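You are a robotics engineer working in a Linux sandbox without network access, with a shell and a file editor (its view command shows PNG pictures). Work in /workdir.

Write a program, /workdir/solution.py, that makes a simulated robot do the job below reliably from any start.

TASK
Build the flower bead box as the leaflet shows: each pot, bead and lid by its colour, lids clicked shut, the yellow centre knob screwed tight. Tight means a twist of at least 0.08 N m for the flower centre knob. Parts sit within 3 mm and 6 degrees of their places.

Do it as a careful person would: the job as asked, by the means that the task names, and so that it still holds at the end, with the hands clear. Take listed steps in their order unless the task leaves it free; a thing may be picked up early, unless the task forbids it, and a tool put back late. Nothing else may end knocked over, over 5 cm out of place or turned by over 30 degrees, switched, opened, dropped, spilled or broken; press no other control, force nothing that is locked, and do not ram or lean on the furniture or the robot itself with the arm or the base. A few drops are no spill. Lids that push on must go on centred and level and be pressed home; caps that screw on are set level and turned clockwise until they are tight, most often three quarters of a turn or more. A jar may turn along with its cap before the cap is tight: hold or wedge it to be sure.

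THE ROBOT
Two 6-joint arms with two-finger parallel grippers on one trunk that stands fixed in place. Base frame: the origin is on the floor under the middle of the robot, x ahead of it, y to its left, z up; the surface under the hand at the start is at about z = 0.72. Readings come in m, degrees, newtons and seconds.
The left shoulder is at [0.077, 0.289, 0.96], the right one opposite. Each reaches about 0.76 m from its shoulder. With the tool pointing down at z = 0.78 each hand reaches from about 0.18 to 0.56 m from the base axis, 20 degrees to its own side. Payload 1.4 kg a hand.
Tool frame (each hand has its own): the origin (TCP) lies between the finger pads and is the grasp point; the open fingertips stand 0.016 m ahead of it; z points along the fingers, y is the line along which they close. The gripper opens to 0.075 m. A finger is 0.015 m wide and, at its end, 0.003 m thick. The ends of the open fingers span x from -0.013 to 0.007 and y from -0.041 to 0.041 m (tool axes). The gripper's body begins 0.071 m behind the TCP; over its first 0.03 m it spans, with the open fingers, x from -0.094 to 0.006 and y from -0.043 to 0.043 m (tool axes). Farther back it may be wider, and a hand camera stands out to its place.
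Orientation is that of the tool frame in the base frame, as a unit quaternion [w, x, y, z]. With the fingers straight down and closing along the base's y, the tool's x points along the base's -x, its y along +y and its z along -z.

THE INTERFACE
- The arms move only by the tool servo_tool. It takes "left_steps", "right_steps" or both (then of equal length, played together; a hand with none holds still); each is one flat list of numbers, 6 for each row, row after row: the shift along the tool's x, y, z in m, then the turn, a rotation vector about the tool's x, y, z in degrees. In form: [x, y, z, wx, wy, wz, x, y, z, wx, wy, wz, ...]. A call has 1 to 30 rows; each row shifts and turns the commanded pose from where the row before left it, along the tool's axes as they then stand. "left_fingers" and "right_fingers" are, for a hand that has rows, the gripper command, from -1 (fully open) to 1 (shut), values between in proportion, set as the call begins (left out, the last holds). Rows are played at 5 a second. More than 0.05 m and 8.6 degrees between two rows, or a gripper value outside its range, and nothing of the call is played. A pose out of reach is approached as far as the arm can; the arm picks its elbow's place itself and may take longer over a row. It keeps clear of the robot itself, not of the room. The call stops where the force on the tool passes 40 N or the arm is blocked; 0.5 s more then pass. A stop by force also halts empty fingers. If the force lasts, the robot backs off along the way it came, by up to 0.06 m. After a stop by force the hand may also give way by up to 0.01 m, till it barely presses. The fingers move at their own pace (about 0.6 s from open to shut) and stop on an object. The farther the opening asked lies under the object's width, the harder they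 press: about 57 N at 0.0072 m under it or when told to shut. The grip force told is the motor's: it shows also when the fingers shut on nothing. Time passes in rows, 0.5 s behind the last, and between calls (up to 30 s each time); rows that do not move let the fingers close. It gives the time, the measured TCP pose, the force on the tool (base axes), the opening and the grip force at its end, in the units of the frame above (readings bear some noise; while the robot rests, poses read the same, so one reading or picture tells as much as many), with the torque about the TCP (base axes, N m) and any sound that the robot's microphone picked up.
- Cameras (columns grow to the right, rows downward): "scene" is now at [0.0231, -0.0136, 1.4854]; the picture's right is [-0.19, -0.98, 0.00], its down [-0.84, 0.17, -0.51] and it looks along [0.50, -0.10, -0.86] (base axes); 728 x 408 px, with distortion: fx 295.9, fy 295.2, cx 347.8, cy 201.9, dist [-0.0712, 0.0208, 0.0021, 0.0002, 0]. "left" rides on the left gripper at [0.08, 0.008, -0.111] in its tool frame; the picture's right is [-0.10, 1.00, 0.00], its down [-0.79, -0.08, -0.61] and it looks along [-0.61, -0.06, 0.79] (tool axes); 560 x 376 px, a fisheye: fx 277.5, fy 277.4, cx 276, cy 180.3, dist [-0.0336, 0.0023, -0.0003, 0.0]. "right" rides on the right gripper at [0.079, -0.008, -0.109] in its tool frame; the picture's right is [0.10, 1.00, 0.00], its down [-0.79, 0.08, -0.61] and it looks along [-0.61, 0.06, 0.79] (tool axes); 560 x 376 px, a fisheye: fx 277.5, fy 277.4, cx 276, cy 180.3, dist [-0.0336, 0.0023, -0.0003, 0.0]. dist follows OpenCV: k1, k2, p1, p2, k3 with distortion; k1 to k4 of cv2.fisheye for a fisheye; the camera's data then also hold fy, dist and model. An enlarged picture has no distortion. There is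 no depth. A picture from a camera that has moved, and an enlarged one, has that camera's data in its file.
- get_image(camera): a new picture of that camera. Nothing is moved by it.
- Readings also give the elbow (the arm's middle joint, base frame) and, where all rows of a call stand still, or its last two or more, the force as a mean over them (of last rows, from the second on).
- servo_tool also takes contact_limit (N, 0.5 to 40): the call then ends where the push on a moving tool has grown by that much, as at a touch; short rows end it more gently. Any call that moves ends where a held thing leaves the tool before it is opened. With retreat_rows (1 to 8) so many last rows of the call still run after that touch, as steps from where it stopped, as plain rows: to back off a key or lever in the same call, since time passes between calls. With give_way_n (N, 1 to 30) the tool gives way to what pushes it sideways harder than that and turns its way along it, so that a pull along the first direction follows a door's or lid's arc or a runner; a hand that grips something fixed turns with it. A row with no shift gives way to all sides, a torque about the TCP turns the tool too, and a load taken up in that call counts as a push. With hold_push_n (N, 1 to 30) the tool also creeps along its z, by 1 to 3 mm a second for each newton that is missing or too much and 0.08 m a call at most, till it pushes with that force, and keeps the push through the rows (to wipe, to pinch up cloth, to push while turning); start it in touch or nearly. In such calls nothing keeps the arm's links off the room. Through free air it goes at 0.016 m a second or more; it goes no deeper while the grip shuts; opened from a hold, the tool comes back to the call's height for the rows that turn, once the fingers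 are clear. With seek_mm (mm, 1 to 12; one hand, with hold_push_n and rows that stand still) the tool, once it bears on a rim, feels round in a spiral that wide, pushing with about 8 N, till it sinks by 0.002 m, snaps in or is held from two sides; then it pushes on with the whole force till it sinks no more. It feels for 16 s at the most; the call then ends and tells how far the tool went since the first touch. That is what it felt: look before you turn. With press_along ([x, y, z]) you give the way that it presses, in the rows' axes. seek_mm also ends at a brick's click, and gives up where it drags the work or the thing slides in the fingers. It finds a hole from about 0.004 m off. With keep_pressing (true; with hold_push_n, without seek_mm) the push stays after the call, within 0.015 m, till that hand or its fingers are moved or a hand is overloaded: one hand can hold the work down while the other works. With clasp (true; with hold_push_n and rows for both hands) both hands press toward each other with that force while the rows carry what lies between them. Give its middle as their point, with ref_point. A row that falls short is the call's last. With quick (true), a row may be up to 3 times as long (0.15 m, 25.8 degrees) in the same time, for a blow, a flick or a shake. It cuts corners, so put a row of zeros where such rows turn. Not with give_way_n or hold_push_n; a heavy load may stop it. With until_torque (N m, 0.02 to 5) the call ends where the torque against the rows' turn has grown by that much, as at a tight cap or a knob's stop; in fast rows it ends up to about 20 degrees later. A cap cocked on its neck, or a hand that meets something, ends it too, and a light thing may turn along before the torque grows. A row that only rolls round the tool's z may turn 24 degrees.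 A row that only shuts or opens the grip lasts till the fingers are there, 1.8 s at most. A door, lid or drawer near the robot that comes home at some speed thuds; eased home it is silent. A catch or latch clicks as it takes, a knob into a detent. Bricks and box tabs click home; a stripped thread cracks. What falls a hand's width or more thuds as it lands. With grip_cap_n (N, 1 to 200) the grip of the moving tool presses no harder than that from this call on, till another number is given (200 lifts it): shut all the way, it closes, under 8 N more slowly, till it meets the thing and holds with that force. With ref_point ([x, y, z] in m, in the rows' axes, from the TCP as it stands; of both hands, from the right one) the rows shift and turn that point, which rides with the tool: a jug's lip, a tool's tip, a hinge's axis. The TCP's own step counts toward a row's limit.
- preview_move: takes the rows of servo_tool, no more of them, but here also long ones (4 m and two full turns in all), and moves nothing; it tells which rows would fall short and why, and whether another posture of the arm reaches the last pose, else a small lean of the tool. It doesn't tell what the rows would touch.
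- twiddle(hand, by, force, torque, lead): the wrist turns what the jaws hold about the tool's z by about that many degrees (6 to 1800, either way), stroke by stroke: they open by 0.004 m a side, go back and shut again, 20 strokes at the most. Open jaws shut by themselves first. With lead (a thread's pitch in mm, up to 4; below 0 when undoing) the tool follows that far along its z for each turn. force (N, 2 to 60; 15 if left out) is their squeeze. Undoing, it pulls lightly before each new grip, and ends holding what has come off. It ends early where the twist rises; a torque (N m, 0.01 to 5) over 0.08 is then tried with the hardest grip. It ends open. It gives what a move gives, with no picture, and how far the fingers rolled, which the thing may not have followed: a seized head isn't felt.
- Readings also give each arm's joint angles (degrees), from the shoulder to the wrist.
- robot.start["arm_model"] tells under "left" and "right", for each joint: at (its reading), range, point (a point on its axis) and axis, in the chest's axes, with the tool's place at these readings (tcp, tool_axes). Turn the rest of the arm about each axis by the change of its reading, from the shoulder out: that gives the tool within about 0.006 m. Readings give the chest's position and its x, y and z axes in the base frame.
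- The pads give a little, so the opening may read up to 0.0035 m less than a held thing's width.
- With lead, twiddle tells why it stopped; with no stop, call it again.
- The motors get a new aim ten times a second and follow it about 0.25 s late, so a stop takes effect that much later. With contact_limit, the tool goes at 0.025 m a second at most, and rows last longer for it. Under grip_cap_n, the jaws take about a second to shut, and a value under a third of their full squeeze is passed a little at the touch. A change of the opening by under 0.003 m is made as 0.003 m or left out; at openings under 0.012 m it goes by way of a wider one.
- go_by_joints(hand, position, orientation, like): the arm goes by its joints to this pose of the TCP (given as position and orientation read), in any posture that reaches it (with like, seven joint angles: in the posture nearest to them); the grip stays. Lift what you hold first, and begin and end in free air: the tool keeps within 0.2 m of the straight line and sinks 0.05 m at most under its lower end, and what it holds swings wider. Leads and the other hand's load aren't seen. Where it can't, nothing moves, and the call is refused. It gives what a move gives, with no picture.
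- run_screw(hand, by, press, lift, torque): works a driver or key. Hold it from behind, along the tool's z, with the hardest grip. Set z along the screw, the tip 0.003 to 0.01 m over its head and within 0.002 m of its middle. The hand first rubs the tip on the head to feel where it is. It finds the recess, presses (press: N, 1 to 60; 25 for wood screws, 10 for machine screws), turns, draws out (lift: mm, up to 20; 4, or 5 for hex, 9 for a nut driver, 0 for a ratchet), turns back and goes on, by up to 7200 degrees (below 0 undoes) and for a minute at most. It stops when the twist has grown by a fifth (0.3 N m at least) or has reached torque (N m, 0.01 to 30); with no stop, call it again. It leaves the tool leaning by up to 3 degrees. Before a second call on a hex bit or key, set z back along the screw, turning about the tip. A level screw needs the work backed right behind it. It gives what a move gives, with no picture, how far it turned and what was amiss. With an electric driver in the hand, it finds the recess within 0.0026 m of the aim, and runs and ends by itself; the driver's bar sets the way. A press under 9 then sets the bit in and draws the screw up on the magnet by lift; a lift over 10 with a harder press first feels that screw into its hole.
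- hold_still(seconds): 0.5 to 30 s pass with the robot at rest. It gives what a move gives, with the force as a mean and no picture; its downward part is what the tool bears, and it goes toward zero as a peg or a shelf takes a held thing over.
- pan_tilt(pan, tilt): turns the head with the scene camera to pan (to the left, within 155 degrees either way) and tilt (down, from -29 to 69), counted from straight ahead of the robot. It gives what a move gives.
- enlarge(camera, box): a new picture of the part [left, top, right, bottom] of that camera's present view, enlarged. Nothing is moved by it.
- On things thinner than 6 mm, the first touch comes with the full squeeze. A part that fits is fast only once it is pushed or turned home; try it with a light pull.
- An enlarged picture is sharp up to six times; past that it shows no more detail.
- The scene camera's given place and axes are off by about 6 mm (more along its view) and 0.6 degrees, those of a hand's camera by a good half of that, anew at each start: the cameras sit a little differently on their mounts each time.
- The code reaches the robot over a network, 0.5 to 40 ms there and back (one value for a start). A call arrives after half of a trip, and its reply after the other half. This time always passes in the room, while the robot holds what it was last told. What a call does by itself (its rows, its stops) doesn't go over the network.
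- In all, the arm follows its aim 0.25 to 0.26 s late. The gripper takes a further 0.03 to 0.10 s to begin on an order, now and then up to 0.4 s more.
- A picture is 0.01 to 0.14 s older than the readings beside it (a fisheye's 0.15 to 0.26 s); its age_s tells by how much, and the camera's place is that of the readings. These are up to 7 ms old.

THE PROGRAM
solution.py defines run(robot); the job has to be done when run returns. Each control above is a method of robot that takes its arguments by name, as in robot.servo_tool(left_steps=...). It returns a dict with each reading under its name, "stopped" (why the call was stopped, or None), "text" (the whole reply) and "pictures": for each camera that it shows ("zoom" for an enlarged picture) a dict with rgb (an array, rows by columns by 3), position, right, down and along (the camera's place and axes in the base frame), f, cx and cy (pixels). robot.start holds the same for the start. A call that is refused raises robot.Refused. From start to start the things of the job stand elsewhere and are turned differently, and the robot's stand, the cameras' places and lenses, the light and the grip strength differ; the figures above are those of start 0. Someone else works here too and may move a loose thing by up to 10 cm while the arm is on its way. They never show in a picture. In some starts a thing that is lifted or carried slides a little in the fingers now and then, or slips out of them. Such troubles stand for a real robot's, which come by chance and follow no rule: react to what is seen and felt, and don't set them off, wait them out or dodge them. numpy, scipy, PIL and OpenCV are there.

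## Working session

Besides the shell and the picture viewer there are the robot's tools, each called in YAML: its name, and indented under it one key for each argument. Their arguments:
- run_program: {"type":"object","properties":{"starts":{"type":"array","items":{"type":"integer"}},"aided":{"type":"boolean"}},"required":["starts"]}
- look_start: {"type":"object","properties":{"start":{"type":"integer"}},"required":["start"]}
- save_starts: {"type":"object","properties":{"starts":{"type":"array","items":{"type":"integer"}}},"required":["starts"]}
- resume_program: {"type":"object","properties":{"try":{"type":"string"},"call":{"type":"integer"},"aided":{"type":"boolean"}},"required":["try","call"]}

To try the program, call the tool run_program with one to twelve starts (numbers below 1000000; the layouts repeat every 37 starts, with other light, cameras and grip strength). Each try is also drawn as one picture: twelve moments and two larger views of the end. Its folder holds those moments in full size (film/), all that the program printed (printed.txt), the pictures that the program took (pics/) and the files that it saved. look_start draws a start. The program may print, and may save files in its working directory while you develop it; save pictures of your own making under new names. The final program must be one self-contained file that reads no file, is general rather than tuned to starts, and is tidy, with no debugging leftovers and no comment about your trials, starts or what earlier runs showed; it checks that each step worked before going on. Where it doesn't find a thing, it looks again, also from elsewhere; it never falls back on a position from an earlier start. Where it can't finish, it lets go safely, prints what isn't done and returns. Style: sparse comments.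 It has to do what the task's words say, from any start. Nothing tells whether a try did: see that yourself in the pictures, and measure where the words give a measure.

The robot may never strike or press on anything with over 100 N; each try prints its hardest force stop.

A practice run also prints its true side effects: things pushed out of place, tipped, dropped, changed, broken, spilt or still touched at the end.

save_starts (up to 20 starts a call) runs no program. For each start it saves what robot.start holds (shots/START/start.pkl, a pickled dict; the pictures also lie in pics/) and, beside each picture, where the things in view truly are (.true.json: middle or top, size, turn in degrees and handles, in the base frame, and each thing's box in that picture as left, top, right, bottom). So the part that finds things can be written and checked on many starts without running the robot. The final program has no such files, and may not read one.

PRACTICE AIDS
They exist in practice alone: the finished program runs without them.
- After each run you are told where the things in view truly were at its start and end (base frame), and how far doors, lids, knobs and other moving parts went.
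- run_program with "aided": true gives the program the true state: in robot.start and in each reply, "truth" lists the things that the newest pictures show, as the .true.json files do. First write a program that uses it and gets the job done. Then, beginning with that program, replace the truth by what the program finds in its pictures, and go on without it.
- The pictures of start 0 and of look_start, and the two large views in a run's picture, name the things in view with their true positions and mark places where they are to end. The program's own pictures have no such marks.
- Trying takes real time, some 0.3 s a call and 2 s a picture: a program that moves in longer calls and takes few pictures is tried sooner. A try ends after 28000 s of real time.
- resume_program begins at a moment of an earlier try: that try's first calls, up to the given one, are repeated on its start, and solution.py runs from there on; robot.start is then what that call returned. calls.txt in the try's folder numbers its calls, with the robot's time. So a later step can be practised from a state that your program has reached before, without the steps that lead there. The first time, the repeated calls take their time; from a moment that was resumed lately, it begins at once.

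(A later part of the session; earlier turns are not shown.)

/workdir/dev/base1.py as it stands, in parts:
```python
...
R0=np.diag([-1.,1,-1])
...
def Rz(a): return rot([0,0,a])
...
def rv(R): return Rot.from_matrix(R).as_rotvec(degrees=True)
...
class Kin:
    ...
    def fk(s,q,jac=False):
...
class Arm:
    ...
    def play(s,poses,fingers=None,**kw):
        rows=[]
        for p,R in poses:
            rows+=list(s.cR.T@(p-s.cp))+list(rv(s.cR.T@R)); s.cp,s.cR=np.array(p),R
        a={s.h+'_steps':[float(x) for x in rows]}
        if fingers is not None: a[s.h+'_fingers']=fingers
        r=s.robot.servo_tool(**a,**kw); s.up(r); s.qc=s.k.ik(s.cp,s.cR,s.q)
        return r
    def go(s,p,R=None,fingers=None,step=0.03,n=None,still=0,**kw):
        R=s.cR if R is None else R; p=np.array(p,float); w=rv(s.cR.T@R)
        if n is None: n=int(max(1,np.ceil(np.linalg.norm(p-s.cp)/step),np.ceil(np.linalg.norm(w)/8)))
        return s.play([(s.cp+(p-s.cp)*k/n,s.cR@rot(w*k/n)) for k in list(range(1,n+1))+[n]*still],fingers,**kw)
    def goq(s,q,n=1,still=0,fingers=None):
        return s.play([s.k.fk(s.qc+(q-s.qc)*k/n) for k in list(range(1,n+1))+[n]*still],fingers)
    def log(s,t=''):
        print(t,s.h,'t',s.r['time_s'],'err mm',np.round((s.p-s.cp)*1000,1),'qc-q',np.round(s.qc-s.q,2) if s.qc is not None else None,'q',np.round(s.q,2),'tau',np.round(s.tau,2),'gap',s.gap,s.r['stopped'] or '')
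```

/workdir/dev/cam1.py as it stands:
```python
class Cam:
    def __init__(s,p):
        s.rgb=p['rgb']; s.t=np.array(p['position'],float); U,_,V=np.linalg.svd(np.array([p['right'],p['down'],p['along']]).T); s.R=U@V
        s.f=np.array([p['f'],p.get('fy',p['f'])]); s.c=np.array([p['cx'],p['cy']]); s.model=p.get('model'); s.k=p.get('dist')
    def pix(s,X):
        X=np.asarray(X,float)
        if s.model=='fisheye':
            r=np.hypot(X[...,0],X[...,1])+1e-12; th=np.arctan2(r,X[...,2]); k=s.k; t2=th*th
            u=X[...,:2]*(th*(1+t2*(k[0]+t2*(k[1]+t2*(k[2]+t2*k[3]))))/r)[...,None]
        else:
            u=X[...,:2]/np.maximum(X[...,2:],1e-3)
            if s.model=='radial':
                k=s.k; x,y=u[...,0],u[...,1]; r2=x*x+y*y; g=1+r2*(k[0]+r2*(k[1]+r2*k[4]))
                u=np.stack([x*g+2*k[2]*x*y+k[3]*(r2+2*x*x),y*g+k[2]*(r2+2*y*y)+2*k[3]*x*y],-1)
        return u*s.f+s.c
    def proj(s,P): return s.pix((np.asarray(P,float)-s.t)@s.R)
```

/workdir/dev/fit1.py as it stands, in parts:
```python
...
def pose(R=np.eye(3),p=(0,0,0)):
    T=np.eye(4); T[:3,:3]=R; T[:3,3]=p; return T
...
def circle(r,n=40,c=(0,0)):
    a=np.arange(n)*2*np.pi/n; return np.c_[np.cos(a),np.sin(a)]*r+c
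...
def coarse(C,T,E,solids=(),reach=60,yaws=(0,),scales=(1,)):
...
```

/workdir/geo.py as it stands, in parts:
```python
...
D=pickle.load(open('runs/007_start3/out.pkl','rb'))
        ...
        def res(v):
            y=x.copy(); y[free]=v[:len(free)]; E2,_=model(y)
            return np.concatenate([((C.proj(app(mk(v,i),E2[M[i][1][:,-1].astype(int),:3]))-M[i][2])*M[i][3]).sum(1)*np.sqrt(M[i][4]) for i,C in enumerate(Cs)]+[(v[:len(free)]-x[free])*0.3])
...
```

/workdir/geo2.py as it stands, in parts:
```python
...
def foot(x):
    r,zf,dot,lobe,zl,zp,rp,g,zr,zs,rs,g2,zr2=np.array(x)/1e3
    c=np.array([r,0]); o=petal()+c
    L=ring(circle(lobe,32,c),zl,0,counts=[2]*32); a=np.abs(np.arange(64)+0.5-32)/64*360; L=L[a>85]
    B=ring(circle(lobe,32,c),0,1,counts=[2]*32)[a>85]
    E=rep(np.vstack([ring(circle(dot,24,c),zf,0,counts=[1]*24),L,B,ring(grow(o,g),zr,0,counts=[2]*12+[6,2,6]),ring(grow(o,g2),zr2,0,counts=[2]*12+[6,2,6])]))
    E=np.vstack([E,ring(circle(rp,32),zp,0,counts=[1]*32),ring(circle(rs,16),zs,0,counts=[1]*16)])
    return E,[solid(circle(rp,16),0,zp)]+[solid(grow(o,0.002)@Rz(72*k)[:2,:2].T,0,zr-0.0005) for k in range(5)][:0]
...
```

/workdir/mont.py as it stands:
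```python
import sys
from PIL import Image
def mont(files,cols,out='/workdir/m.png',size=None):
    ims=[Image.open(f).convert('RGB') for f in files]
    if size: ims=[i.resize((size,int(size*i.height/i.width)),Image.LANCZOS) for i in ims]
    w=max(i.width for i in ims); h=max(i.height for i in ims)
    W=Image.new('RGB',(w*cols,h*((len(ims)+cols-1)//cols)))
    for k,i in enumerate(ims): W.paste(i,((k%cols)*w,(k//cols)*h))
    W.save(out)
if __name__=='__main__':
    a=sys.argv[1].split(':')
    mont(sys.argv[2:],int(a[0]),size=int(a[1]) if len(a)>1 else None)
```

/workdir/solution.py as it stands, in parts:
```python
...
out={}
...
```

run_program:
  starts: [1,18]

```text
start 1: the program ran to its end; ended at 138 s after 139 calls; force stops 0; side effects: none; picture: runs/008_start1/film.png
truly, at the start (base frame, m): flower box foot middle [0.476, -0.03, 0.751], turned -90.0 degrees; round bead middle [0.411, 0.165, 0.734], turned -31.0 degrees; petal pot middle [0.4, 0.253, 0.738], turned -120.0 degrees; petal pot middle [0.485, 0.296, 0.738], turned -50.0 degrees; round bead middle [0.395, -0.195, 0.734], turned -90.0 degrees; round bead middle [0.299, -0.174, 0.728], turned 2.0 degrees; petal pot middle [0.489, 0.212, 0.738], turned -105.0 degrees; petal pot middle [0.489, 0.123, 0.738], turned -70.0 degrees; round bead middle [0.296, 0.132, 0.728], turned -16.0 degrees; petal pot middle [0.411, 0.386, 0.738], turned -122.0 degrees; round bead middle [0.233, 0.157, 0.728], turned 60.0 degrees; petal lid middle [0.399, -0.257, 0.738], turned -75.0 degrees; petal lid middle [0.475, -0.349, 0.738], turned 104.0 degrees; petal lid middle [0.489, -0.184, 0.738], turned -100.0 degrees; petal lid middle [0.49, -0.273, 0.738], turned -65.0 degrees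; petal lid middle [0.377, -0.358, 0.738], turned -91.0 degrees
truly, at the end (base frame, m): flower box foot middle [0.476, -0.03, 0.751], turned -90.0 degrees; round bead middle [0.411, 0.165, 0.734], turned -31.0 degrees; petal pot middle [0.4, 0.253, 0.738], turned -120.0 degrees; petal pot middle [0.485, 0.296, 0.738], turned -50.0 degrees; round bead middle [0.395, -0.195, 0.734], turned -90.0 degrees; round bead middle [0.299, -0.174, 0.728], turned 2.0 degrees; petal pot middle [0.489, 0.212, 0.738], turned -105.0 degrees; petal pot middle [0.489, 0.123, 0.738], turned -70.0 degrees; round bead middle [0.296, 0.132, 0.728], turned -16.0 degrees; petal pot middle [0.411, 0.386, 0.738], turned -122.0 degrees; round bead middle [0.233, 0.157, 0.728], turned 60.0 degrees; petal lid middle [0.399, -0.257, 0.738], turned -75.0 degrees; petal lid middle [0.475, -0.349, 0.738], turned 104.0 degrees; petal lid middle [0.489, -0.184, 0.738], turned -100.0 degrees; petal lid middle [0.49, -0.273, 0.738], turned -65.0 degrees; petal lid middle [0.377, -0.358, 0.738], turned -91.0 degrees
0.64  0.89  0.44] q [ 40.75  56.86  47.75  75.27 103.2   48.49] tau [-0.72  0.32  0.74  0.72  0.19 -0.2 ] gap 0.075 
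skip -47 0 0.26 -10 [0.4602 0.0114 0.8593]
skip -47 10 0.3 -25 [0.4647 0.0729 0.8705]
view right t 20.2 err mm [-0.  -1.1 -6. ] qc-q [-0.08 -0.38 -0.62  0.92 -0.81 -0.84] q [ 21.16  46.25  72.94  55.39  69.2  -11.81] tau [ 0.37  0.49  0.26 -0.06  0.01  0.07] gap 0.075 
view right t 22.6 err mm [-1.4  3.6  6. ] qc-q [-0.06  1.27 -0.54  0.45  1.28  0.75] q [ 45.74  45.02  72.1   56.5  110.41  12.7 ] tau [-0.47  1.39  3.08  2.25 -0.07 -0.14] gap 0.075 
view right t 24.6 err mm [ 2.1 -1.7  5.8] qc-q [ 0.16  1.5  -1.31  1.   -0.55 -0.35] q [33.21 50.4  62.1  61.3  90.58  0.71] tau [-0.07  1.35  3.21  2.7   0.08  0.08] gap 0.075 
skip -38 0 0.24 0 [ 0.4479 -0.0128  0.8433]
view left t 68.0 err mm [-2.8  1.3  6.8] qc-q [ 0.18  1.6  -1.17  0.05  0.75 -0.09] q [38.77 40.21 78.26 46.06 89.5   1.01] tau [-0.18  1.39  3.34  2.51 -0.   -0.02] gap 0.075 
view left t 69.8 err mm [ 0.1 -0.9 -4.2] qc-q [ 0.19 -1.17  0.96 -0.74  0.61 -0.37] q [ 38.99  23.98 112.58  14.4   89.98   1.39] tau [-0.16 -0.66 -2.46 -1.58  0.03  0.03] gap 0.075 
view left t 71.9 err mm [0.2 0.4 3.4] qc-q [ 0.31  1.11 -1.    0.85  0.69  0.21] q [38.69 33.72 73.44 61.89 89.49  0.78] tau [ 0.03  1.12  2.53  1.86 -0.04 -0.05] gap 0.075 
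skip 2 10 0.26 10 [ 0.4136 -0.053   0.8511]
skip 42 0 0.26 10 [ 0.4566 -0.0704  0.8593]
skip 42 10 0.3 25 [ 0.4558 -0.132   0.8705]
skip -78 10 0.26 -10 [0.4787 0.0303 0.8511]
skip -118 0 0.26 -10 [ 0.506  -0.0072  0.8593]
skip -118 10 0.3 -25 [0.5656 0.0085 0.8705]
view left t 74.1 err mm [-1.4 -0.5  2. ] qc-q [ 0.06  0.75 -0.79  0.42  0.82  0.54] q [ 50.23  55.59  53.99  64.7  110.83  12.5 ] tau [-0.97  1.72  3.37  2.83  0.08 -0.21] gap 0.075 
view left t 76.5 err mm [1.4 2.3 3.8] qc-q [ 0.08  1.23 -1.2   0.8  -0.88 -0.5 ] q [ 27.35  53.83  56.83  62.5   69.4  -10.69] tau [ 0.86  1.52  3.27  2.79 -0.11  0.22] gap 0.075 
view left t 78.5 err mm [ 1.6 -4.   3.7] qc-q [-0.02  0.46  0.03  0.64  0.86  0.7 ] q [38.87 65.15 34.8  73.94 89.22  0.14] tau [ 0.02  0.46  1.08  1.21 -0.05 -0.07] gap 0.075 
fa right t 125.1 err mm [ 2.7 -4.8  7.3] qc-q [ 0.56  0.66  0.97 -1.3  -0.65 -0.69] q [ 24.95 -10.67 123.96 -23.62  41.17 -44.32] tau [-0.41 -0.94 -1.17 -0.43  0.2   0.07] gap 0.075 
fb right t 133.4 err mm [-4.3  0.5 -5.4] qc-q [-0.37  0.74 -1.42 -0.21 -0.52  0.54] q [ 19.15   0.28 116.25 -25.65  34.31  44.46] tau [ 1.03 -0.22  1.2   0.48 -0.81  0.12] gap 0.075

start 18: the program ran to its end; ended at 136 s after 139 calls; force stops 0; side effects: none; picture: runs/008_start18/film.png
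truly, at the start (base frame, m): flower box foot middle [0.476, 0.02, 0.751], turned -90.0 degrees; round bead middle [0.295, 0.14, 0.728], turned 12.0 degrees; petal pot middle [0.387, 0.311, 0.738], turned -17.0 degrees; petal pot middle [0.485, 0.346, 0.738], turned -50.0 degrees; round bead middle [0.297, -0.163, 0.728], turned -167.0 degrees; round bead middle [0.385, -0.095, 0.734], turned -90.0 degrees; petal pot middle [0.489, 0.262, 0.738], turned -105.0 degrees; petal pot middle [0.46, 0.172, 0.738], turned -117.0 degrees; round bead middle [0.356, 0.055, 0.734], turned 97.0 degrees; petal pot middle [0.399, 0.389, 0.738], turned -80.0 degrees; round bead middle [0.189, 0.145, 0.728], turned 48.0 degrees; petal lid middle [0.395, -0.156, 0.738], turned 178.0 degrees; petal lid middle [0.485, -0.312, 0.738], turned -125.0 degrees; petal lid middle [0.489, -0.134, 0.738], turned -100.0 degrees; petal lid middle [0.49, -0.223, 0.738], turned -65.0 degrees; petal lid middle [0.399, -0.288, 0.738], turned -110.0 degrees
truly, at the end (base frame, m): flower box foot middle [0.476, 0.02, 0.751], turned -90.0 degrees; round bead middle [0.295, 0.14, 0.728], turned 12.0 degrees; petal pot middle [0.387, 0.311, 0.738], turned -17.0 degrees; petal pot middle [0.485, 0.346, 0.738], turned -50.0 degrees; round bead middle [0.297, -0.163, 0.728], turned -167.0 degrees; round bead middle [0.385, -0.095, 0.734], turned -90.0 degrees; petal pot middle [0.489, 0.262, 0.738], turned -105.0 degrees; petal pot middle [0.46, 0.172, 0.738], turned -117.0 degrees; round bead middle [0.356, 0.055, 0.734], turned 97.0 degrees; petal pot middle [0.399, 0.389, 0.738], turned -80.0 degrees; round bead middle [0.189, 0.145, 0.728], turned 48.0 degrees; petal lid middle [0.395, -0.156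, 0.738], turned 178.0 degrees; petal lid middle [0.485, -0.312, 0.738], turned -125.0 degrees; petal lid middle [0.489, -0.134, 0.738], turned -100.0 degrees; petal lid middle [0.49, -0.223, 0.738], turned -65.0 degrees; petal lid middle [0.399, -0.288, 0.738], turned -110.0 degrees
1.46  1.15  0.99  0.75] q [ 40.72  56.46  48.22  74.76 103.09  48.18] tau [ 0.    1.77  3.29  2.91 -0.11 -0.46] gap 0.075 
skip -47 0 0.26 -10 [0.4602 0.0114 0.8593]
skip -47 10 0.3 -25 [0.4647 0.0729 0.8705]
view right t 19.6 err mm [ -2.6  -1.9 -10.4] qc-q [-0.15 -0.29 -1.82  1.78 -1.   -1.07] q [ 21.23  46.16  74.14  54.51  69.38 -11.57] tau [0.42 1.14 1.07 0.37 0.08 0.09] gap 0.075 
view right t 22.1 err mm [-1.2  2.5  5.1] qc-q [ 0.01  1.48 -1.14  0.97  1.17  0.85] q [ 45.67  44.82  72.7   55.96 110.52  12.61] tau [-0.98  1.31  3.    2.25  0.15 -0.22] gap 0.075 
view right t 24.1 err mm [ 1.7 -1.4  6.3] qc-q [ 0.1   1.91 -1.92  1.48 -0.68 -0.81] q [33.27 49.99 62.71 60.81 90.71  1.18] tau [-0.15  2.21  4.03  3.04  0.07  0.08] gap 0.075 
skip -38 0 0.24 0 [ 0.4479 -0.0128  0.8433]
view left t 66.9 err mm [-4.7  0.6  3.8] qc-q [-0.06  0.9  -0.62 -0.57  0.71  0.01] q [39.   40.92 77.7  46.69 89.53  0.9 ] tau [ 0.16  1.36  3.11  2.3  -0.12 -0.02] gap 0.075 
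view left t 68.7 err mm [-0.4 -0.1 -5.2] qc-q [ 0.35 -1.4   1.22 -1.25  0.98 -0.04] q [ 38.82  24.24 112.31  14.89  89.61   1.04] tau [-0.59 -0.72 -2.3  -1.41  0.16 -0.04] gap 0.075 
view left t 70.7 err mm [-0.3  1.3  2.6] qc-q [ 0.2   1.29 -1.46  1.08  0.28  0.28] q [38.8  33.55 73.89 61.66 89.89  0.7 ] tau [-0.23  1.35  3.2   2.38  0.11 -0.04] gap 0.075 
skip 2 10 0.26 10 [ 0.4136 -0.053   0.8511]
skip 42 0 0.26 10 [ 0.4566 -0.0704  0.8593]
skip 42 10 0.3 25 [ 0.4558 -0.132   0.8705]
skip -78 10 0.26 -10 [0.4787 0.0303 0.8511]
skip -118 0 0.26 -10 [ 0.506  -0.0072  0.8593]
skip -118 10 0.3 -25 [0.5656 0.0085 0.8705]
view left t 72.9 err mm [-2.3 -0.   3.4] qc-q [ 0.07  1.8  -2.35  1.45  1.05  0.74] q [ 50.22  54.56  55.53  63.68 110.6   12.29] tau [-1.11  1.66  3.23  2.68  0.11 -0.21] gap 0.075 
view left t 75.5 err mm [2.2 0.4 8.2] qc-q [-0.05  1.92 -1.46  1.19 -0.85 -0.75] q [ 27.48  53.15  57.06  62.12  69.37 -10.46] tau [0.67 1.53 3.16 2.64 0.06 0.12] gap 0.075 
view left t 77.4 err mm [ 6.5 -7.9 16. ] qc-q [-0.01  1.28  1.36  0.53  0.86  0.65] q [38.85 64.36 33.42 74.08 89.21  0.18] tau [-0.37 -1.26 -0.91 -0.4   0.09 -0.08] gap 0.075 
fa right t 123.2 err mm [ 2.  -4.5  6.9] qc-q [ 0.38  0.84  0.61 -1.   -0.98 -0.5 ] q [ 25.13 -10.8  124.32 -23.97  41.5  -44.49] tau [-0.28 -1.61 -1.8  -0.71  0.14  0.05] gap 0.075 
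fb right t 131.3 err mm [-4.5 -0.4 -5.2] qc-q [-0.34  1.14 -1.59 -0.75 -0.99  0.56] q [ 19.13  -0.1  116.42 -25.13  34.78  44.45] tau [ 1.56 -0.52  1.09  0.43 -0.98  0.15] gap 0.075
```

```bash
cd /workdir; python3 mont.py 2 runs/008_start1/f{a,ac,b,bc}.png; cp m.png m1.png; cat > geo3.py <<'E'
exec(open('geo2.py').read().split("if sys.argv")[0])
run=sys.argv[1]; D=pickle.load(open(f'runs/{run}/out.pkl','rb')); c={'008_start1':(0.476,-0.03),'008_start18':(0.476,0.02)}[run]
E,S=foot([59,11.1,11.9,33.1,9.04,39.6,12.06,3.4,16.9,49.7,3.03,1.85,17.35]); E[E[:,2]==0,2]=0.002
T0=pose(np.eye(3),[c[0]-0.0056,c[1],0.726]); res={}; last={}
for n in D:
    if n[:4] not in('left','righ'): continue
    C=Cam(D[n]); h=n[0]
    T=coarse(C,last.get(h,T0),E,S,reach=60,yaws=(-3,0,3),scales=(0.94,0.96,0.98,1,1.02,1.04,1.06))
    T,q=fit(C,T,E,S,sig=(8,8,5,5,3,3,2,1.5,1))
    if q>0.75: last[h]=T; res[n]=(T,pose(C.R,C.t),D[n]['tcp'])
    print(n,round(q,2),'dp',np.round((T[:3,3]-T0[:3,3])*1e3,1),'dr',np.round(rv(T[:3,:3]),2),np.round(D[n]['tcp'][2],1))
pickle.dump((res,T0,D['start']),open(f'cal_{run}.pkl','wb'))
E
time python3 geo3.py 008_start1
```

```text
right_v0 0.84 dp [-5.  -0.4 -0.3] dr [0.95 2.89 1.67] [32.8 60.8 42.8 75.3 90.4  1.1]
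right_v1 0.9 dp [-4.3  1.6 -3. ] dr [0.68 2.39 2.  ] [32.9 34.6 89.8 41.5 90.3  0.9]
right_v2 0.89 dp [-3.3  2.1 -6.2] dr [0.19 1.99 2.16] [ 32.9  17.6 122.1  11.8  90.1   0.9]
right_v3 0.94 dp [-8.8  1.9 -5.5] dr [0.61 2.67 1.88] [33.  25.3 86.6 57.2 90.3  0.6]
right_v4 0.86 dp [-4.6  1.3  1.7] dr [1.66 2.44 1.23] [ 26.2  56.5  48.7  74.4  76.9 -47.4]
right_v7 0.89 dp [-4.5 -4.3 -2.4] dr [0.25 3.17 1.43] [ 40.8  56.9  47.7  75.3 103.2  48.5]
right_v10 0.88 dp [-2.3  2.1  2.2] dr [1.7  1.93 1.36] [ 21.2  46.3  72.9  55.4  69.2 -11.8]
right_v11 0.89 dp [-1.9 -5.8 -4.7] dr [-0.22  3.1   1.25] [ 45.7  45.   72.1  56.5 110.4  12.7]
right_v12 0.88 dp [-3.7 -0.6 -1.4] dr [0.87 2.74 1.67] [33.2 50.4 62.1 61.3 90.6  0.7]
right_j0_0 0.86 dp [-4.   0.1 -2. ] dr [0.82 2.74 1.75] [35.5 50.5 61.7 61.8 90.4  0.7]
right_j0_1 0.89 dp [-2.8 -2.2 -1.8] dr [0.87 2.74 1.43] [33.6 50.6 61.6 61.7 90.4  0.7]
right_j0_2 0.86 dp [-3.2 -2.1 -0.9] dr [0.94 2.69 1.45] [31.1 50.8 61.4 61.8 90.4  0.7]
right_j0_3 0.88 dp [-4.4  0.1 -1.5] dr [0.91 2.7  1.75] [33.1 50.7 61.5 61.8 90.4  0.7]
right_j1_0 0.88 dp [-3.8  0.5 -0.1] dr [1.01 2.54 1.7 ] [33.1 50.  61.4 61.8 90.4  0.7]
right_j1_1 0.87 dp [-4.6 -0.1 -1.5] dr [0.85 2.68 1.75] [33.2 50.3 61.4 61.8 90.4  0.7]
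right_j2_0 0.88 dp [-4.8 -0.2 -1.7] dr [0.85 2.77 1.73] [33.2 50.8 62.2 61.8 90.4  0.7]
right_j2_1 0.87 dp [-4.2 -0.  -1.3] dr [0.88 2.69 1.74] [33.2 50.9 61.1 62.  90.4  0.7]
right_j2_2 0.88 dp [-4.2 -0.2 -1.4] dr [0.85 2.62 1.81] [33.2 51.  59.  62.1 90.4  0.7]
right_j2_3 0.88 dp [-4.3 -0.7 -1.4] dr [0.83 2.67 1.73] [33.2 50.9 60.7 62.  90.4  0.7]
right_j3_0 0.87 dp [-4.8 -0.2 -1.5] dr [0.88 2.78 1.7 ] [33.2 50.9 60.7 63.8 90.4  0.6]
right_j3_1 0.87 dp [-4.4  0.  -1.4] dr [0.94 2.71 1.69] [33.2 50.9 60.7 63.3 90.4  0.7]
right_j3_2 0.88 dp [-3.8 -0.4 -1.3] dr [0.91 2.65 1.74] [33.2 50.9 60.7 60.7 90.3  0.7]
right_j3_3 0.88 dp [-4.2 -0.4 -1.4] dr [0.81 2.68 1.74] [33.2 51.  60.7 61.7 90.4  0.7]
right_j4_0 0.86 dp [-3.7 -1.4 -1.5] dr [0.68 2.58 1.71] [33.2 51.  60.7 61.7 91.7  0.7]
right_j4_1 0.87 dp [-4.5 -0.1 -1.4] dr [0.9  2.73 1.77] [33.3 51.  60.7 61.8 90.7  0.7]
right_j4_2 0.88 dp [-4.   0.1 -1.5] dr [0.96 2.65 1.69] [33.2 51.  60.6 61.8 88.1  0.7]
right_j4_3 0.86 dp [-3.1 -1.2 -1.4] dr [0.73 2.53 1.64] [33.2 51.  60.7 61.8 88.9  0.7]
right_j5_0 0.89 dp [-3.3 -1.2 -1.4] dr [0.74 2.56 1.59] [33.3 51.  60.7 61.9 89.2  2.1]
right_j5_1 0.87 dp [-3.2 -1.3 -1.5] dr [0.68 2.55 1.67] [33.2 51.1 60.6 62.  89.2  1.2]
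right_j5_2 0.88 dp [-3.3 -1.3 -1.2] dr [0.72 2.53 1.67] [33.2 51.  60.7 62.  89.4 -1.3]
right_j5_3 0.88 dp [-3.6 -1.1 -1.2] dr [0.76 2.58 1.59] [33.2 51.  60.7 62.  89.3 -0.3]
left_v1 0.87 dp [  2.7 -13.9   8.7] dr [-1.88 -2.34 -0.19] [38.8 40.2 78.3 46.1 89.5  1. ]
left_v2 0.86 dp [  2.6 -12.9  14.4] dr [-1.99 -2.47  0.12] [ 39.   24.  112.6  14.4  90.    1.4]
left_v3 0.88 dp [  5.3 -15.2   9.6] dr [-1.82 -2.26 -0.31] [38.7 33.7 73.4 61.9 89.5  0.8]
left_v10 0.87 dp [ -0.7 -16.9   8.8] dr [-2.48 -1.95 -0.31] [ 50.2  55.6  54.   64.7 110.8  12.5]
left_v11 0.86 dp [  2.1 -11.3   4.4] dr [-1.36 -2.5  -0.46] [ 27.4  53.8  56.8  62.5  69.4 -10.7]
left_v12 0.85 dp [  3.7 -12.7   6.1] dr [-1.85 -2.29 -0.1 ] [38.9 65.1 34.8 73.9 89.2  0.1]
left_j0_0 0.82 dp [  1.5 -15.2   6.4] dr [-2.01 -2.18 -0.35] [41.1 65.2 33.7 75.2 89.4  0.2]
left_j0_1 0.84 dp [  3.7 -12.4   5.8] dr [-1.87 -2.22 -0.08] [39.  65.1 34.3 75.1 89.5  0.2]
left_j0_2 0.83 dp [  4.3 -11.4   5.3] dr [-1.69 -2.28 -0.1 ] [36.4 65.  34.  75.3 89.5  0.2]
left_j0_3 0.87 dp [  2.3 -14.4   5.7] dr [-1.82 -2.24 -0.35] [38.6 65.2 33.5 75.4 89.5  0.2]
left_j1_0 0.83 dp [  4.5 -15.    8.1] dr [-2.   -2.45 -0.26] [38.5 63.6 33.9 75.2 89.5  0.2]
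left_j1_1 0.86 dp [  2.9 -14.4   5.8] dr [-1.88 -2.29 -0.33] [38.6 64.3 34.8 74.7 89.5  0.2]
left_j2_0 0.85 dp [  1.6 -13.5   6.1] dr [-1.82 -2.22 -0.35] [38.6 65.  36.6 74.9 89.5  0.2]
left_j2_1 0.85 dp [  3.1 -14.3   6.6] dr [-1.98 -2.43 -0.31] [38.6 65.  35.7 74.4 89.5  0.2]
left_j2_2 0.85 dp [  2.7 -14.6   6.7] dr [-1.92 -2.31 -0.3 ] [38.6 64.6 34.2 74.1 89.5  0.2]
left_j2_3 0.83 dp [  1.8 -14.1   6.7] dr [-1.89 -2.31 -0.37] [38.7 64.9 36.3 74.1 89.5  0.3]
left_j3_0 0.84 dp [  1.4 -13.3   6.2] dr [-1.82 -2.16 -0.38] [38.7 64.9 36.3 76.2 89.5  0.2]
left_j3_1 0.86 dp [  2.  -14.    6.5] dr [-1.88 -2.36 -0.35] [38.7 64.8 35.6 75.2 89.5  0.3]
left_j3_2 0.86 dp [  2.7 -14.5   6.3] dr [-1.94 -2.38 -0.31] [38.7 64.8 35.4 73.  89.5  0.3]
left_j3_3 0.84 dp [  1.8 -13.6   6.5] dr [-1.88 -2.3  -0.35] [38.7 64.9 36.2 73.7 89.5  0.3]
left_j4_0 0.83 dp [  2.8 -13.5   6.6] dr [-1.83 -2.33 -0.33] [38.7 64.9 35.6 74.1 91.6  0.3]
left_j4_1 0.85 dp [  2.2 -15.2   6.4] dr [-2.05 -2.19 -0.36] [38.7 64.8 34.6 74.5 90.6  0.3]
left_j4_2 0.84 dp [  1.5 -15.3   6.4] dr [-2.08 -2.15 -0.39] [38.7 64.9 35.2 74.4 88.3  0.3]
left_j4_3 0.85 dp [  2.3 -13.6   6.4] dr [-1.82 -2.28 -0.33] [38.7 64.9 35.6 74.3 89.2  0.3]
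left_j5_0 0.85 dp [  2.2 -14.    6.4] dr [-1.85 -2.29 -0.32] [38.7 64.9 35.6 74.3 89.2  2.4]
left_j5_1 0.84 dp [  2.  -14.2   6.4] dr [-1.85 -2.34 -0.48] [38.7 65.  35.6 74.3 89.5  1.6]
left_j5_2 0.86 dp [  2.7 -14.1   6.3] dr [-1.92 -2.37 -0.46] [38.7 65.  35.5 74.2 89.5 -1.1]
left_j5_3 0.84 dp [  2.5 -14.2   6.1] dr [-1.88 -2.3  -0.34] [38.7 64.8 34.8 74.7 89.5  0.1]
real	0m15.026s
user	0m12.146s
sys	0m0.983s
```

View /workdir/m1.png

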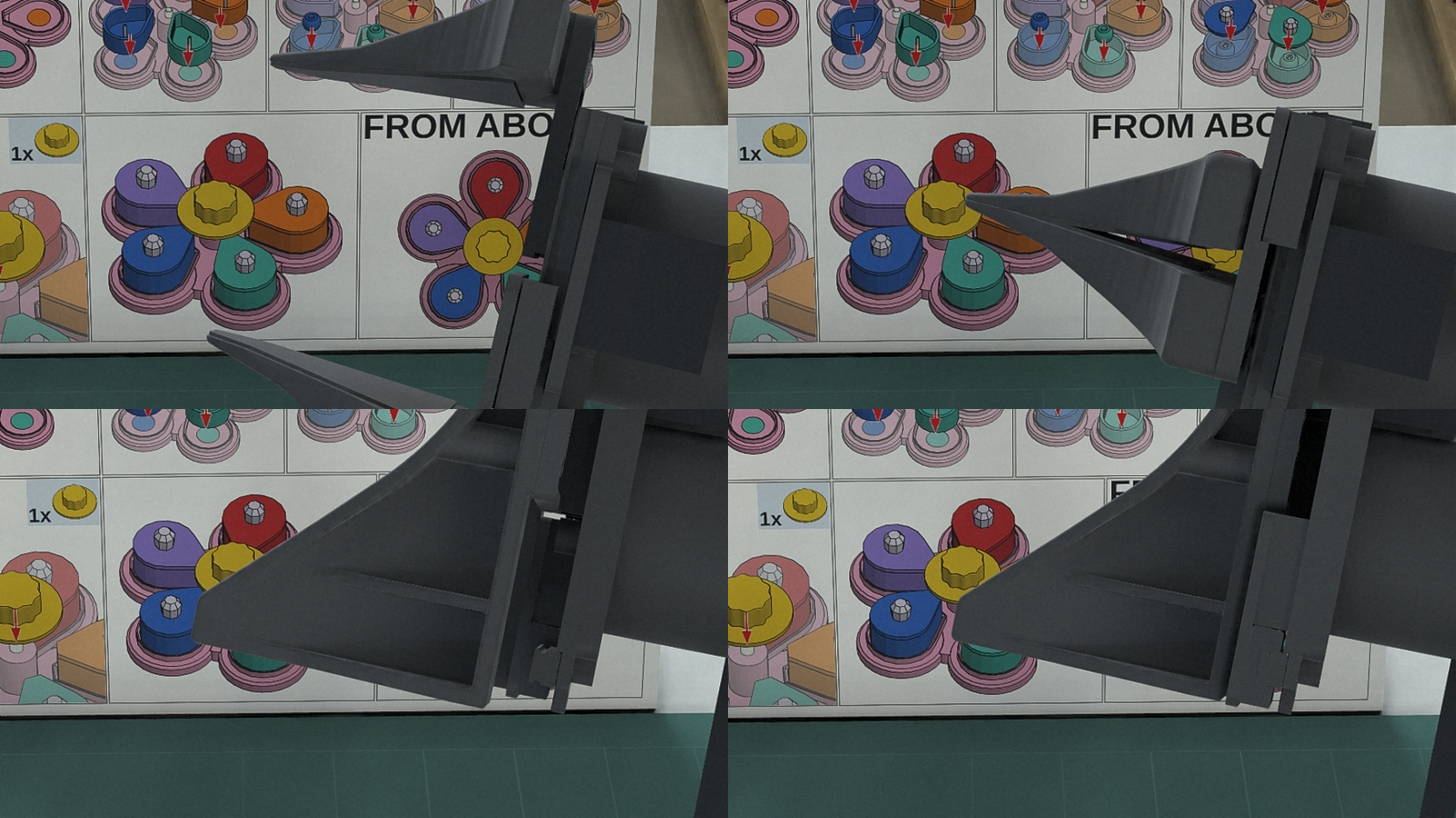

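```bash
cd /workdir; cat dev/base1.py dev/cam1.py > solution.py; cat >> solution.py <<'E'
def run(robot):
    R=Arm(robot,'right'); log=[]
    R.go([0.33,-0.05,0.83],Rz(30)@R0,still=3)
    R.goq(R.q.copy(),1,2)
    rng=np.random.default_rng(0); q0=R.q.copy()
    top=np.array([1.2,3.8,3.5,2.6,2.2,2.2])
    for mode in range(3):
        for i in range(60):
            s=np.where(np.abs(R.q-q0)>1.0,np.sign(q0-R.q),rng.choice([-1,1],6)); A=s*top*rng.uniform(0.25,1,6)*(1,0.85,0.85)[mode]
            q=R.q.copy()
            R.play([R.k.fk(x) for x in [[q+A,q],[q+A,q+A,q],[q+A*0.5,q+A*0.8,q+A,q+A,q+A,q]][mode]])
            log.append((mode,A,R.q-q,q))
    pickle.dump(log,open('out.pkl','wb'))
E
```

```text
(no output)
```

run_program:
  starts: [1,18]

```text
start 1: the program crashed; ended at 57 s after 59 calls; force stops 0; side effects: none; picture: runs/009_start1/film.png
truly, at the start (base frame, m): flower box foot middle [0.476, -0.03, 0.751], turned -90.0 degrees; round bead middle [0.411, 0.165, 0.734], turned -31.0 degrees; petal pot middle [0.4, 0.253, 0.738], turned -120.0 degrees; petal pot middle [0.485, 0.296, 0.738], turned -50.0 degrees; round bead middle [0.395, -0.195, 0.734], turned -90.0 degrees; round bead middle [0.299, -0.174, 0.728], turned 2.0 degrees; petal pot middle [0.489, 0.212, 0.738], turned -105.0 degrees; petal pot middle [0.489, 0.123, 0.738], turned -70.0 degrees; round bead middle [0.296, 0.132, 0.728], turned -16.0 degrees; petal pot middle [0.411, 0.386, 0.738], turned -122.0 degrees; round bead middle [0.233, 0.157, 0.728], turned 60.0 degrees; petal lid middle [0.399, -0.257, 0.738], turned -75.0 degrees; petal lid middle [0.475, -0.349, 0.738], turned 104.0 degrees; petal lid middle [0.489, -0.184, 0.738], turned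 -100.0 degrees; petal lid middle [0.49, -0.273, 0.738], turned -65.0 degrees; petal lid middle [0.377, -0.358, 0.738], turned -91.0 degrees
truly, at the end (base frame, m): flower box foot middle [0.476, -0.03, 0.751], turned -90.0 degrees; round bead middle [0.411, 0.165, 0.734], turned -31.0 degrees; petal pot middle [0.4, 0.253, 0.738], turned -120.0 degrees; petal pot middle [0.485, 0.296, 0.738], turned -50.0 degrees; round bead middle [0.395, -0.195, 0.734], turned -90.0 degrees; round bead middle [0.299, -0.174, 0.728], turned 2.0 degrees; petal pot middle [0.489, 0.212, 0.738], turned -105.0 degrees; petal pot middle [0.489, 0.123, 0.738], turned -70.0 degrees; round bead middle [0.296, 0.132, 0.728], turned -16.0 degrees; petal pot middle [0.411, 0.386, 0.738], turned -122.0 degrees; round bead middle [0.233, 0.157, 0.728], turned 60.0 degrees; petal lid middle [0.399, -0.257, 0.738], turned -75.0 degrees; petal lid middle [0.475, -0.349, 0.738], turned 104.0 degrees; petal lid middle [0.489, -0.184, 0.738], turned -100.0 degrees; petal lid middle [0.49, -0.273, 0.738], turned -65.0 degrees; petal lid middle [0.377, -0.358, 0.738], turned -91.0 degrees
Traceback (most recent call last):
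  File "solution.py", line 86, in run
    R.play([R.k.fk(x) for x in [[q+A,q],[q+A,q+A,q],[q+A*0.5,q+A*0.8,q+A,q+A,q+A,q]][mode]])
    ~~~~~~^^^^^^^^^^^^^^^^^^^^^^^^^^^^^^^^^^^^^^^^^^^^^^^^^^^^^^^^^^^^^^^^^^^^^^^^^^^^^^^^^^
  File "solution.py", line 50, in play
    r=s.robot.servo_tool(**a,**kw); s.up(r); s.qc=s.k.ik(s.cp,s.cR,s.q)
Refused: row 1 steps farther than a row can; nothing moved

start 18: the program crashed; ended at 57 s after 59 calls; force stops 0; side effects: none; picture: runs/009_start18/film.png
truly, at the start (base frame, m): flower box foot middle [0.476, 0.02, 0.751], turned -90.0 degrees; round bead middle [0.295, 0.14, 0.728], turned 12.0 degrees; petal pot middle [0.387, 0.311, 0.738], turned -17.0 degrees; petal pot middle [0.485, 0.346, 0.738], turned -50.0 degrees; round bead middle [0.297, -0.163, 0.728], turned -167.0 degrees; round bead middle [0.385, -0.095, 0.734], turned -90.0 degrees; petal pot middle [0.489, 0.262, 0.738], turned -105.0 degrees; petal pot middle [0.46, 0.172, 0.738], turned -117.0 degrees; round bead middle [0.356, 0.055, 0.734], turned 97.0 degrees; petal pot middle [0.399, 0.389, 0.738], turned -80.0 degrees; round bead middle [0.189, 0.145, 0.728], turned 48.0 degrees; petal lid middle [0.395, -0.156, 0.738], turned 178.0 degrees; petal lid middle [0.485, -0.312, 0.738], turned -125.0 degrees; petal lid middle [0.489, -0.134, 0.738], turned -100.0 degrees; petal lid middle [0.49, -0.223, 0.738], turned -65.0 degrees; petal lid middle [0.399, -0.288, 0.738], turned -110.0 degrees
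truly, at the end (base frame, m): flower box foot middle [0.476, 0.02, 0.751], turned -90.0 degrees; round bead middle [0.295, 0.14, 0.728], turned 12.0 degrees; petal pot middle [0.387, 0.311, 0.738], turned -17.0 degrees; petal pot middle [0.485, 0.346, 0.738], turned -50.0 degrees; round bead middle [0.297, -0.163, 0.728], turned -167.0 degrees; round bead middle [0.385, -0.095, 0.734], turned -90.0 degrees; petal pot middle [0.489, 0.262, 0.738], turned -105.0 degrees; petal pot middle [0.46, 0.172, 0.738], turned -117.0 degrees; round bead middle [0.356, 0.055, 0.734], turned 97.0 degrees; petal pot middle [0.399, 0.389, 0.738], turned -80.0 degrees; round bead middle [0.189, 0.145, 0.728], turned 48.0 degrees; petal lid middle [0.395, -0.156, 0.738], turned 178.0 degrees; petal lid middle [0.485, -0.312, 0.738], turned -125.0 degrees; petal lid middle [0.489, -0.134, 0.738], turned -100.0 degrees; petal lid middle [0.49, -0.223, 0.738], turned -65.0 degrees; petal lid middle [0.399, -0.288, 0.738], turned -110.0 degrees
Traceback (most recent call last):
  File "solution.py", line 86, in run
    R.play([R.k.fk(x) for x in [[q+A,q],[q+A,q+A,q],[q+A*0.5,q+A*0.8,q+A,q+A,q+A,q]][mode]])
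    ~~~~~~^^^^^^^^^^^^^^^^^^^^^^^^^^^^^^^^^^^^^^^^^^^^^^^^^^^^^^^^^^^^^^^^^^^^^^^^^^^^^^^^^^
  File "solution.py", line 50, in play
    r=s.robot.servo_tool(**a,**kw); s.up(r); s.qc=s.k.ik(s.cp,s.cR,s.q)
Refused: row 1 steps farther than a row can; nothing moved
```

```bash
cd /workdir; python3 -c "import matplotlib; print(matplotlib.__version__)"; cat > plot.py <<'E'
import numpy as np, cv2
def panel(series,xl,yl,w=330,h=300,title=''):
    im=np.full((h,w,3),255,np.uint8); f=lambda x,y:(int((x-xl[0])/(xl[1]-xl[0])*w),int(h-(y-yl[0])/(yl[1]-yl[0])*h))
    for x in np.arange(np.ceil(xl[0]),xl[1]): cv2.line(im,f(x,yl[0]),f(x,yl[1]),(200,200,200) if x else (0,0,0))
    for y in np.arange(np.ceil(yl[0]*2)/2,yl[1],0.5): cv2.line(im,f(xl[0],y),f(xl[1],y),(200,200,200) if y else (0,0,0))
    for (X,Y),c in zip(series,[(0,0,255),(0,160,0),(255,0,0),(0,0,0)]):
        for x,y in zip(X,Y): cv2.circle(im,f(x,y),2,c,-1)
    cv2.putText(im,title,(5,15),0,0.5,(0,0,0)); cv2.rectangle(im,(0,0),(w-1,h-1),(0,0,0)); return im
E
python3 -c "
import pickle,glob
from plot import *
rows=[]
for f in sorted(glob.glob('runs/009_*/out.pkl')):
    L=pickle.load(open(f,'rb')); P=[]
    for j in range(6):
        t=[1.3,4,3.6,2.7,2.3,2.3][j]
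        P.append(panel([([l[1][j] for l in L if l[0]==m],[l[2][j] for l in L if l[0]==m]) for m in range(3)],(-t,t),(-1.6,1.6),w=500,h=330,title=f[5:16]+' J%d'%(j+1)))
    rows+= [np.hstack(P[:3]),np.hstack(P[3:])]
cv2.imwrite('m.png',np.vstack(rows))"
```

```text
Traceback (most recent call last):
  File "<string>", line 1, in <module>
    import matplotlib; print(matplotlib.__version__)
    ^^^^^^^^^^^^^^^^^
ModuleNotFoundError: No module named 'matplotlib'
Traceback (most recent call last):
  File "<string>", line 11, in <module>
    cv2.imwrite('m.png',np.vstack(rows))
                        ~~~~~~~~~^^^^^^
ValueError: need at least one array to concatenate
```

View /workdir/m.png

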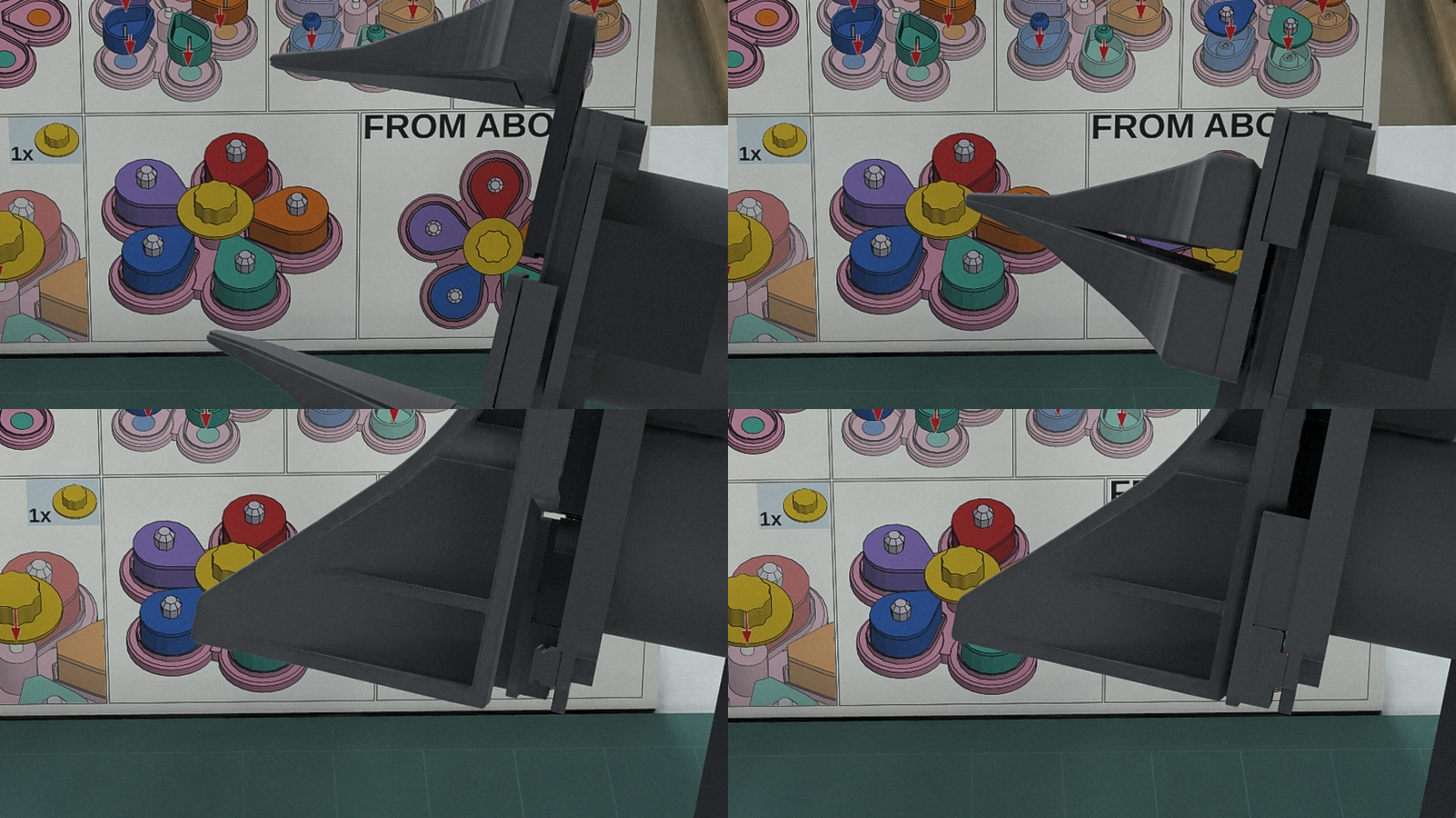

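```bash
cd /workdir; python3 - <<'E'
s=open('solution.py').read()
s=s.replace("            q=R.q.copy()\n","            q=R.q.copy()\n            while np.linalg.norm(rv(R.k.fk(q+A)[1].T@R.cR))>8.2 or np.linalg.norm(R.k.fk(q+A)[0]-R.cp)>0.047 or np.linalg.norm(rv(R.k.fk(q+A)[1].T@R.R))>8.2: A*=0.9\n")
open('solution.py','w').write(s)
E
cat > pl1.py <<'E'
import pickle,glob,sys
from plot import *
rows=[]
for f in sorted(glob.glob('runs/%s_*/out.pkl'%sys.argv[1])):
    L=pickle.load(open(f,'rb')); P=[]
    for j in range(6):
        t=[1.3,4,3.6,2.7,2.3,2.3][j]
        P.append(panel([([l[1][j] for l in L if l[0]==m],[l[2][j] for l in L if l[0]==m]) for m in range(3)],(-t,t),(-1.6,1.6),w=500,h=330,title=f[5:16]+' J%d'%(j+1)))
    rows+= [np.hstack(P[:3]),np.hstack(P[3:])]
cv2.imwrite('m.png',np.vstack(rows))
E
```

```text
(no output)
```

run_program:
  starts: [1,18]

```text
start 1: the program ran to its end; ended at 237 s after 182 calls; force stops 0; side effects: none; picture: runs/010_start1/film.png
truly, at the start (base frame, m): flower box foot middle [0.476, -0.03, 0.751], turned -90.0 degrees; round bead middle [0.411, 0.165, 0.734], turned -31.0 degrees; petal pot middle [0.4, 0.253, 0.738], turned -120.0 degrees; petal pot middle [0.485, 0.296, 0.738], turned -50.0 degrees; round bead middle [0.395, -0.195, 0.734], turned -90.0 degrees; round bead middle [0.299, -0.174, 0.728], turned 2.0 degrees; petal pot middle [0.489, 0.212, 0.738], turned -105.0 degrees; petal pot middle [0.489, 0.123, 0.738], turned -70.0 degrees; round bead middle [0.296, 0.132, 0.728], turned -16.0 degrees; petal pot middle [0.411, 0.386, 0.738], turned -122.0 degrees; round bead middle [0.233, 0.157, 0.728], turned 60.0 degrees; petal lid middle [0.399, -0.257, 0.738], turned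 -75.0 degrees; petal lid middle [0.475, -0.349, 0.738], turned 104.0 degrees; petal lid middle [0.489, -0.184, 0.738], turned -100.0 degrees; petal lid middle [0.49, -0.273, 0.738], turned -65.0 degrees; petal lid middle [0.377, -0.358, 0.738], turned -91.0 degrees
truly, at the end (base frame, m): flower box foot middle [0.476, -0.03, 0.751], turned -90.0 degrees; round bead middle [0.411, 0.165, 0.734], turned -31.0 degrees; petal pot middle [0.4, 0.253, 0.738], turned -120.0 degrees; petal pot middle [0.485, 0.296, 0.738], turned -50.0 degrees; round bead middle [0.395, -0.195, 0.734], turned -90.0 degrees; round bead middle [0.299, -0.174, 0.728], turned 2.0 degrees; petal pot middle [0.489, 0.212, 0.738], turned -105.0 degrees; petal pot middle [0.489, 0.123, 0.738], turned -70.0 degrees; round bead middle [0.296, 0.132, 0.728], turned -16.0 degrees; petal pot middle [0.411, 0.386, 0.738], turned -122.0 degrees; round bead middle [0.233, 0.157, 0.728], turned 60.0 degrees; petal lid middle [0.399, -0.257, 0.738], turned -75.0 degrees; petal lid middle [0.475, -0.349, 0.738], turned 104.0 degrees; petal lid middle [0.489, -0.184, 0.738], turned -100.0 degrees; petal lid middle [0.49, -0.273, 0.738], turned -65.0 degrees; petal lid middle [0.377, -0.358, 0.738], turned -91.0 degrees

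start 18: the program ran to its end; ended at 233 s after 182 calls; force stops 0; side effects: none; picture: runs/010_start18/film.png
truly, at the start (base frame, m): flower box foot middle [0.476, 0.02, 0.751], turned -90.0 degrees; round bead middle [0.295, 0.14, 0.728], turned 12.0 degrees; petal pot middle [0.387, 0.311, 0.738], turned -17.0 degrees; petal pot middle [0.485, 0.346, 0.738], turned -50.0 degrees; round bead middle [0.297, -0.163, 0.728], turned -167.0 degrees; round bead middle [0.385, -0.095, 0.734], turned -90.0 degrees; petal pot middle [0.489, 0.262, 0.738], turned -105.0 degrees; petal pot middle [0.46, 0.172, 0.738], turned -117.0 degrees; round bead middle [0.356, 0.055, 0.734], turned 97.0 degrees; petal pot middle [0.399, 0.389, 0.738], turned -80.0 degrees; round bead middle [0.189, 0.145, 0.728], turned 48.0 degrees; petal lid middle [0.395, -0.156, 0.738], turned 178.0 degrees; petal lid middle [0.485, -0.312, 0.738], turned -125.0 degrees; petal lid middle [0.489, -0.134, 0.738], turned -100.0 degrees; petal lid middle [0.49, -0.223, 0.738], turned -65.0 degrees; petal lid middle [0.399, -0.288, 0.738], turned -110.0 degrees
truly, at the end (base frame, m): flower box foot middle [0.476, 0.02, 0.751], turned -90.0 degrees; round bead middle [0.295, 0.14, 0.728], turned 12.0 degrees; petal pot middle [0.387, 0.311, 0.738], turned -17.0 degrees; petal pot middle [0.485, 0.346, 0.738], turned -50.0 degrees; round bead middle [0.297, -0.163, 0.728], turned -167.0 degrees; round bead middle [0.385, -0.095, 0.734], turned -90.0 degrees; petal pot middle [0.489, 0.262, 0.738], turned -105.0 degrees; petal pot middle [0.46, 0.172, 0.738], turned -117.0 degrees; round bead middle [0.356, 0.055, 0.734], turned 97.0 degrees; petal pot middle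 [0.399, 0.389, 0.738], turned -80.0 degrees; round bead middle [0.189, 0.145, 0.728], turned 48.0 degrees; petal lid middle [0.395, -0.156, 0.738], turned 178.0 degrees; petal lid middle [0.485, -0.312, 0.738], turned -125.0 degrees; petal lid middle [0.489, -0.134, 0.738], turned -100.0 degrees; petal lid middle [0.49, -0.223, 0.738], turned -65.0 degrees; petal lid middle [0.399, -0.288, 0.738], turned -110.0 degrees
```

```bash
cd /workdir; python3 pl1.py 010
```

```text
(no output)
```

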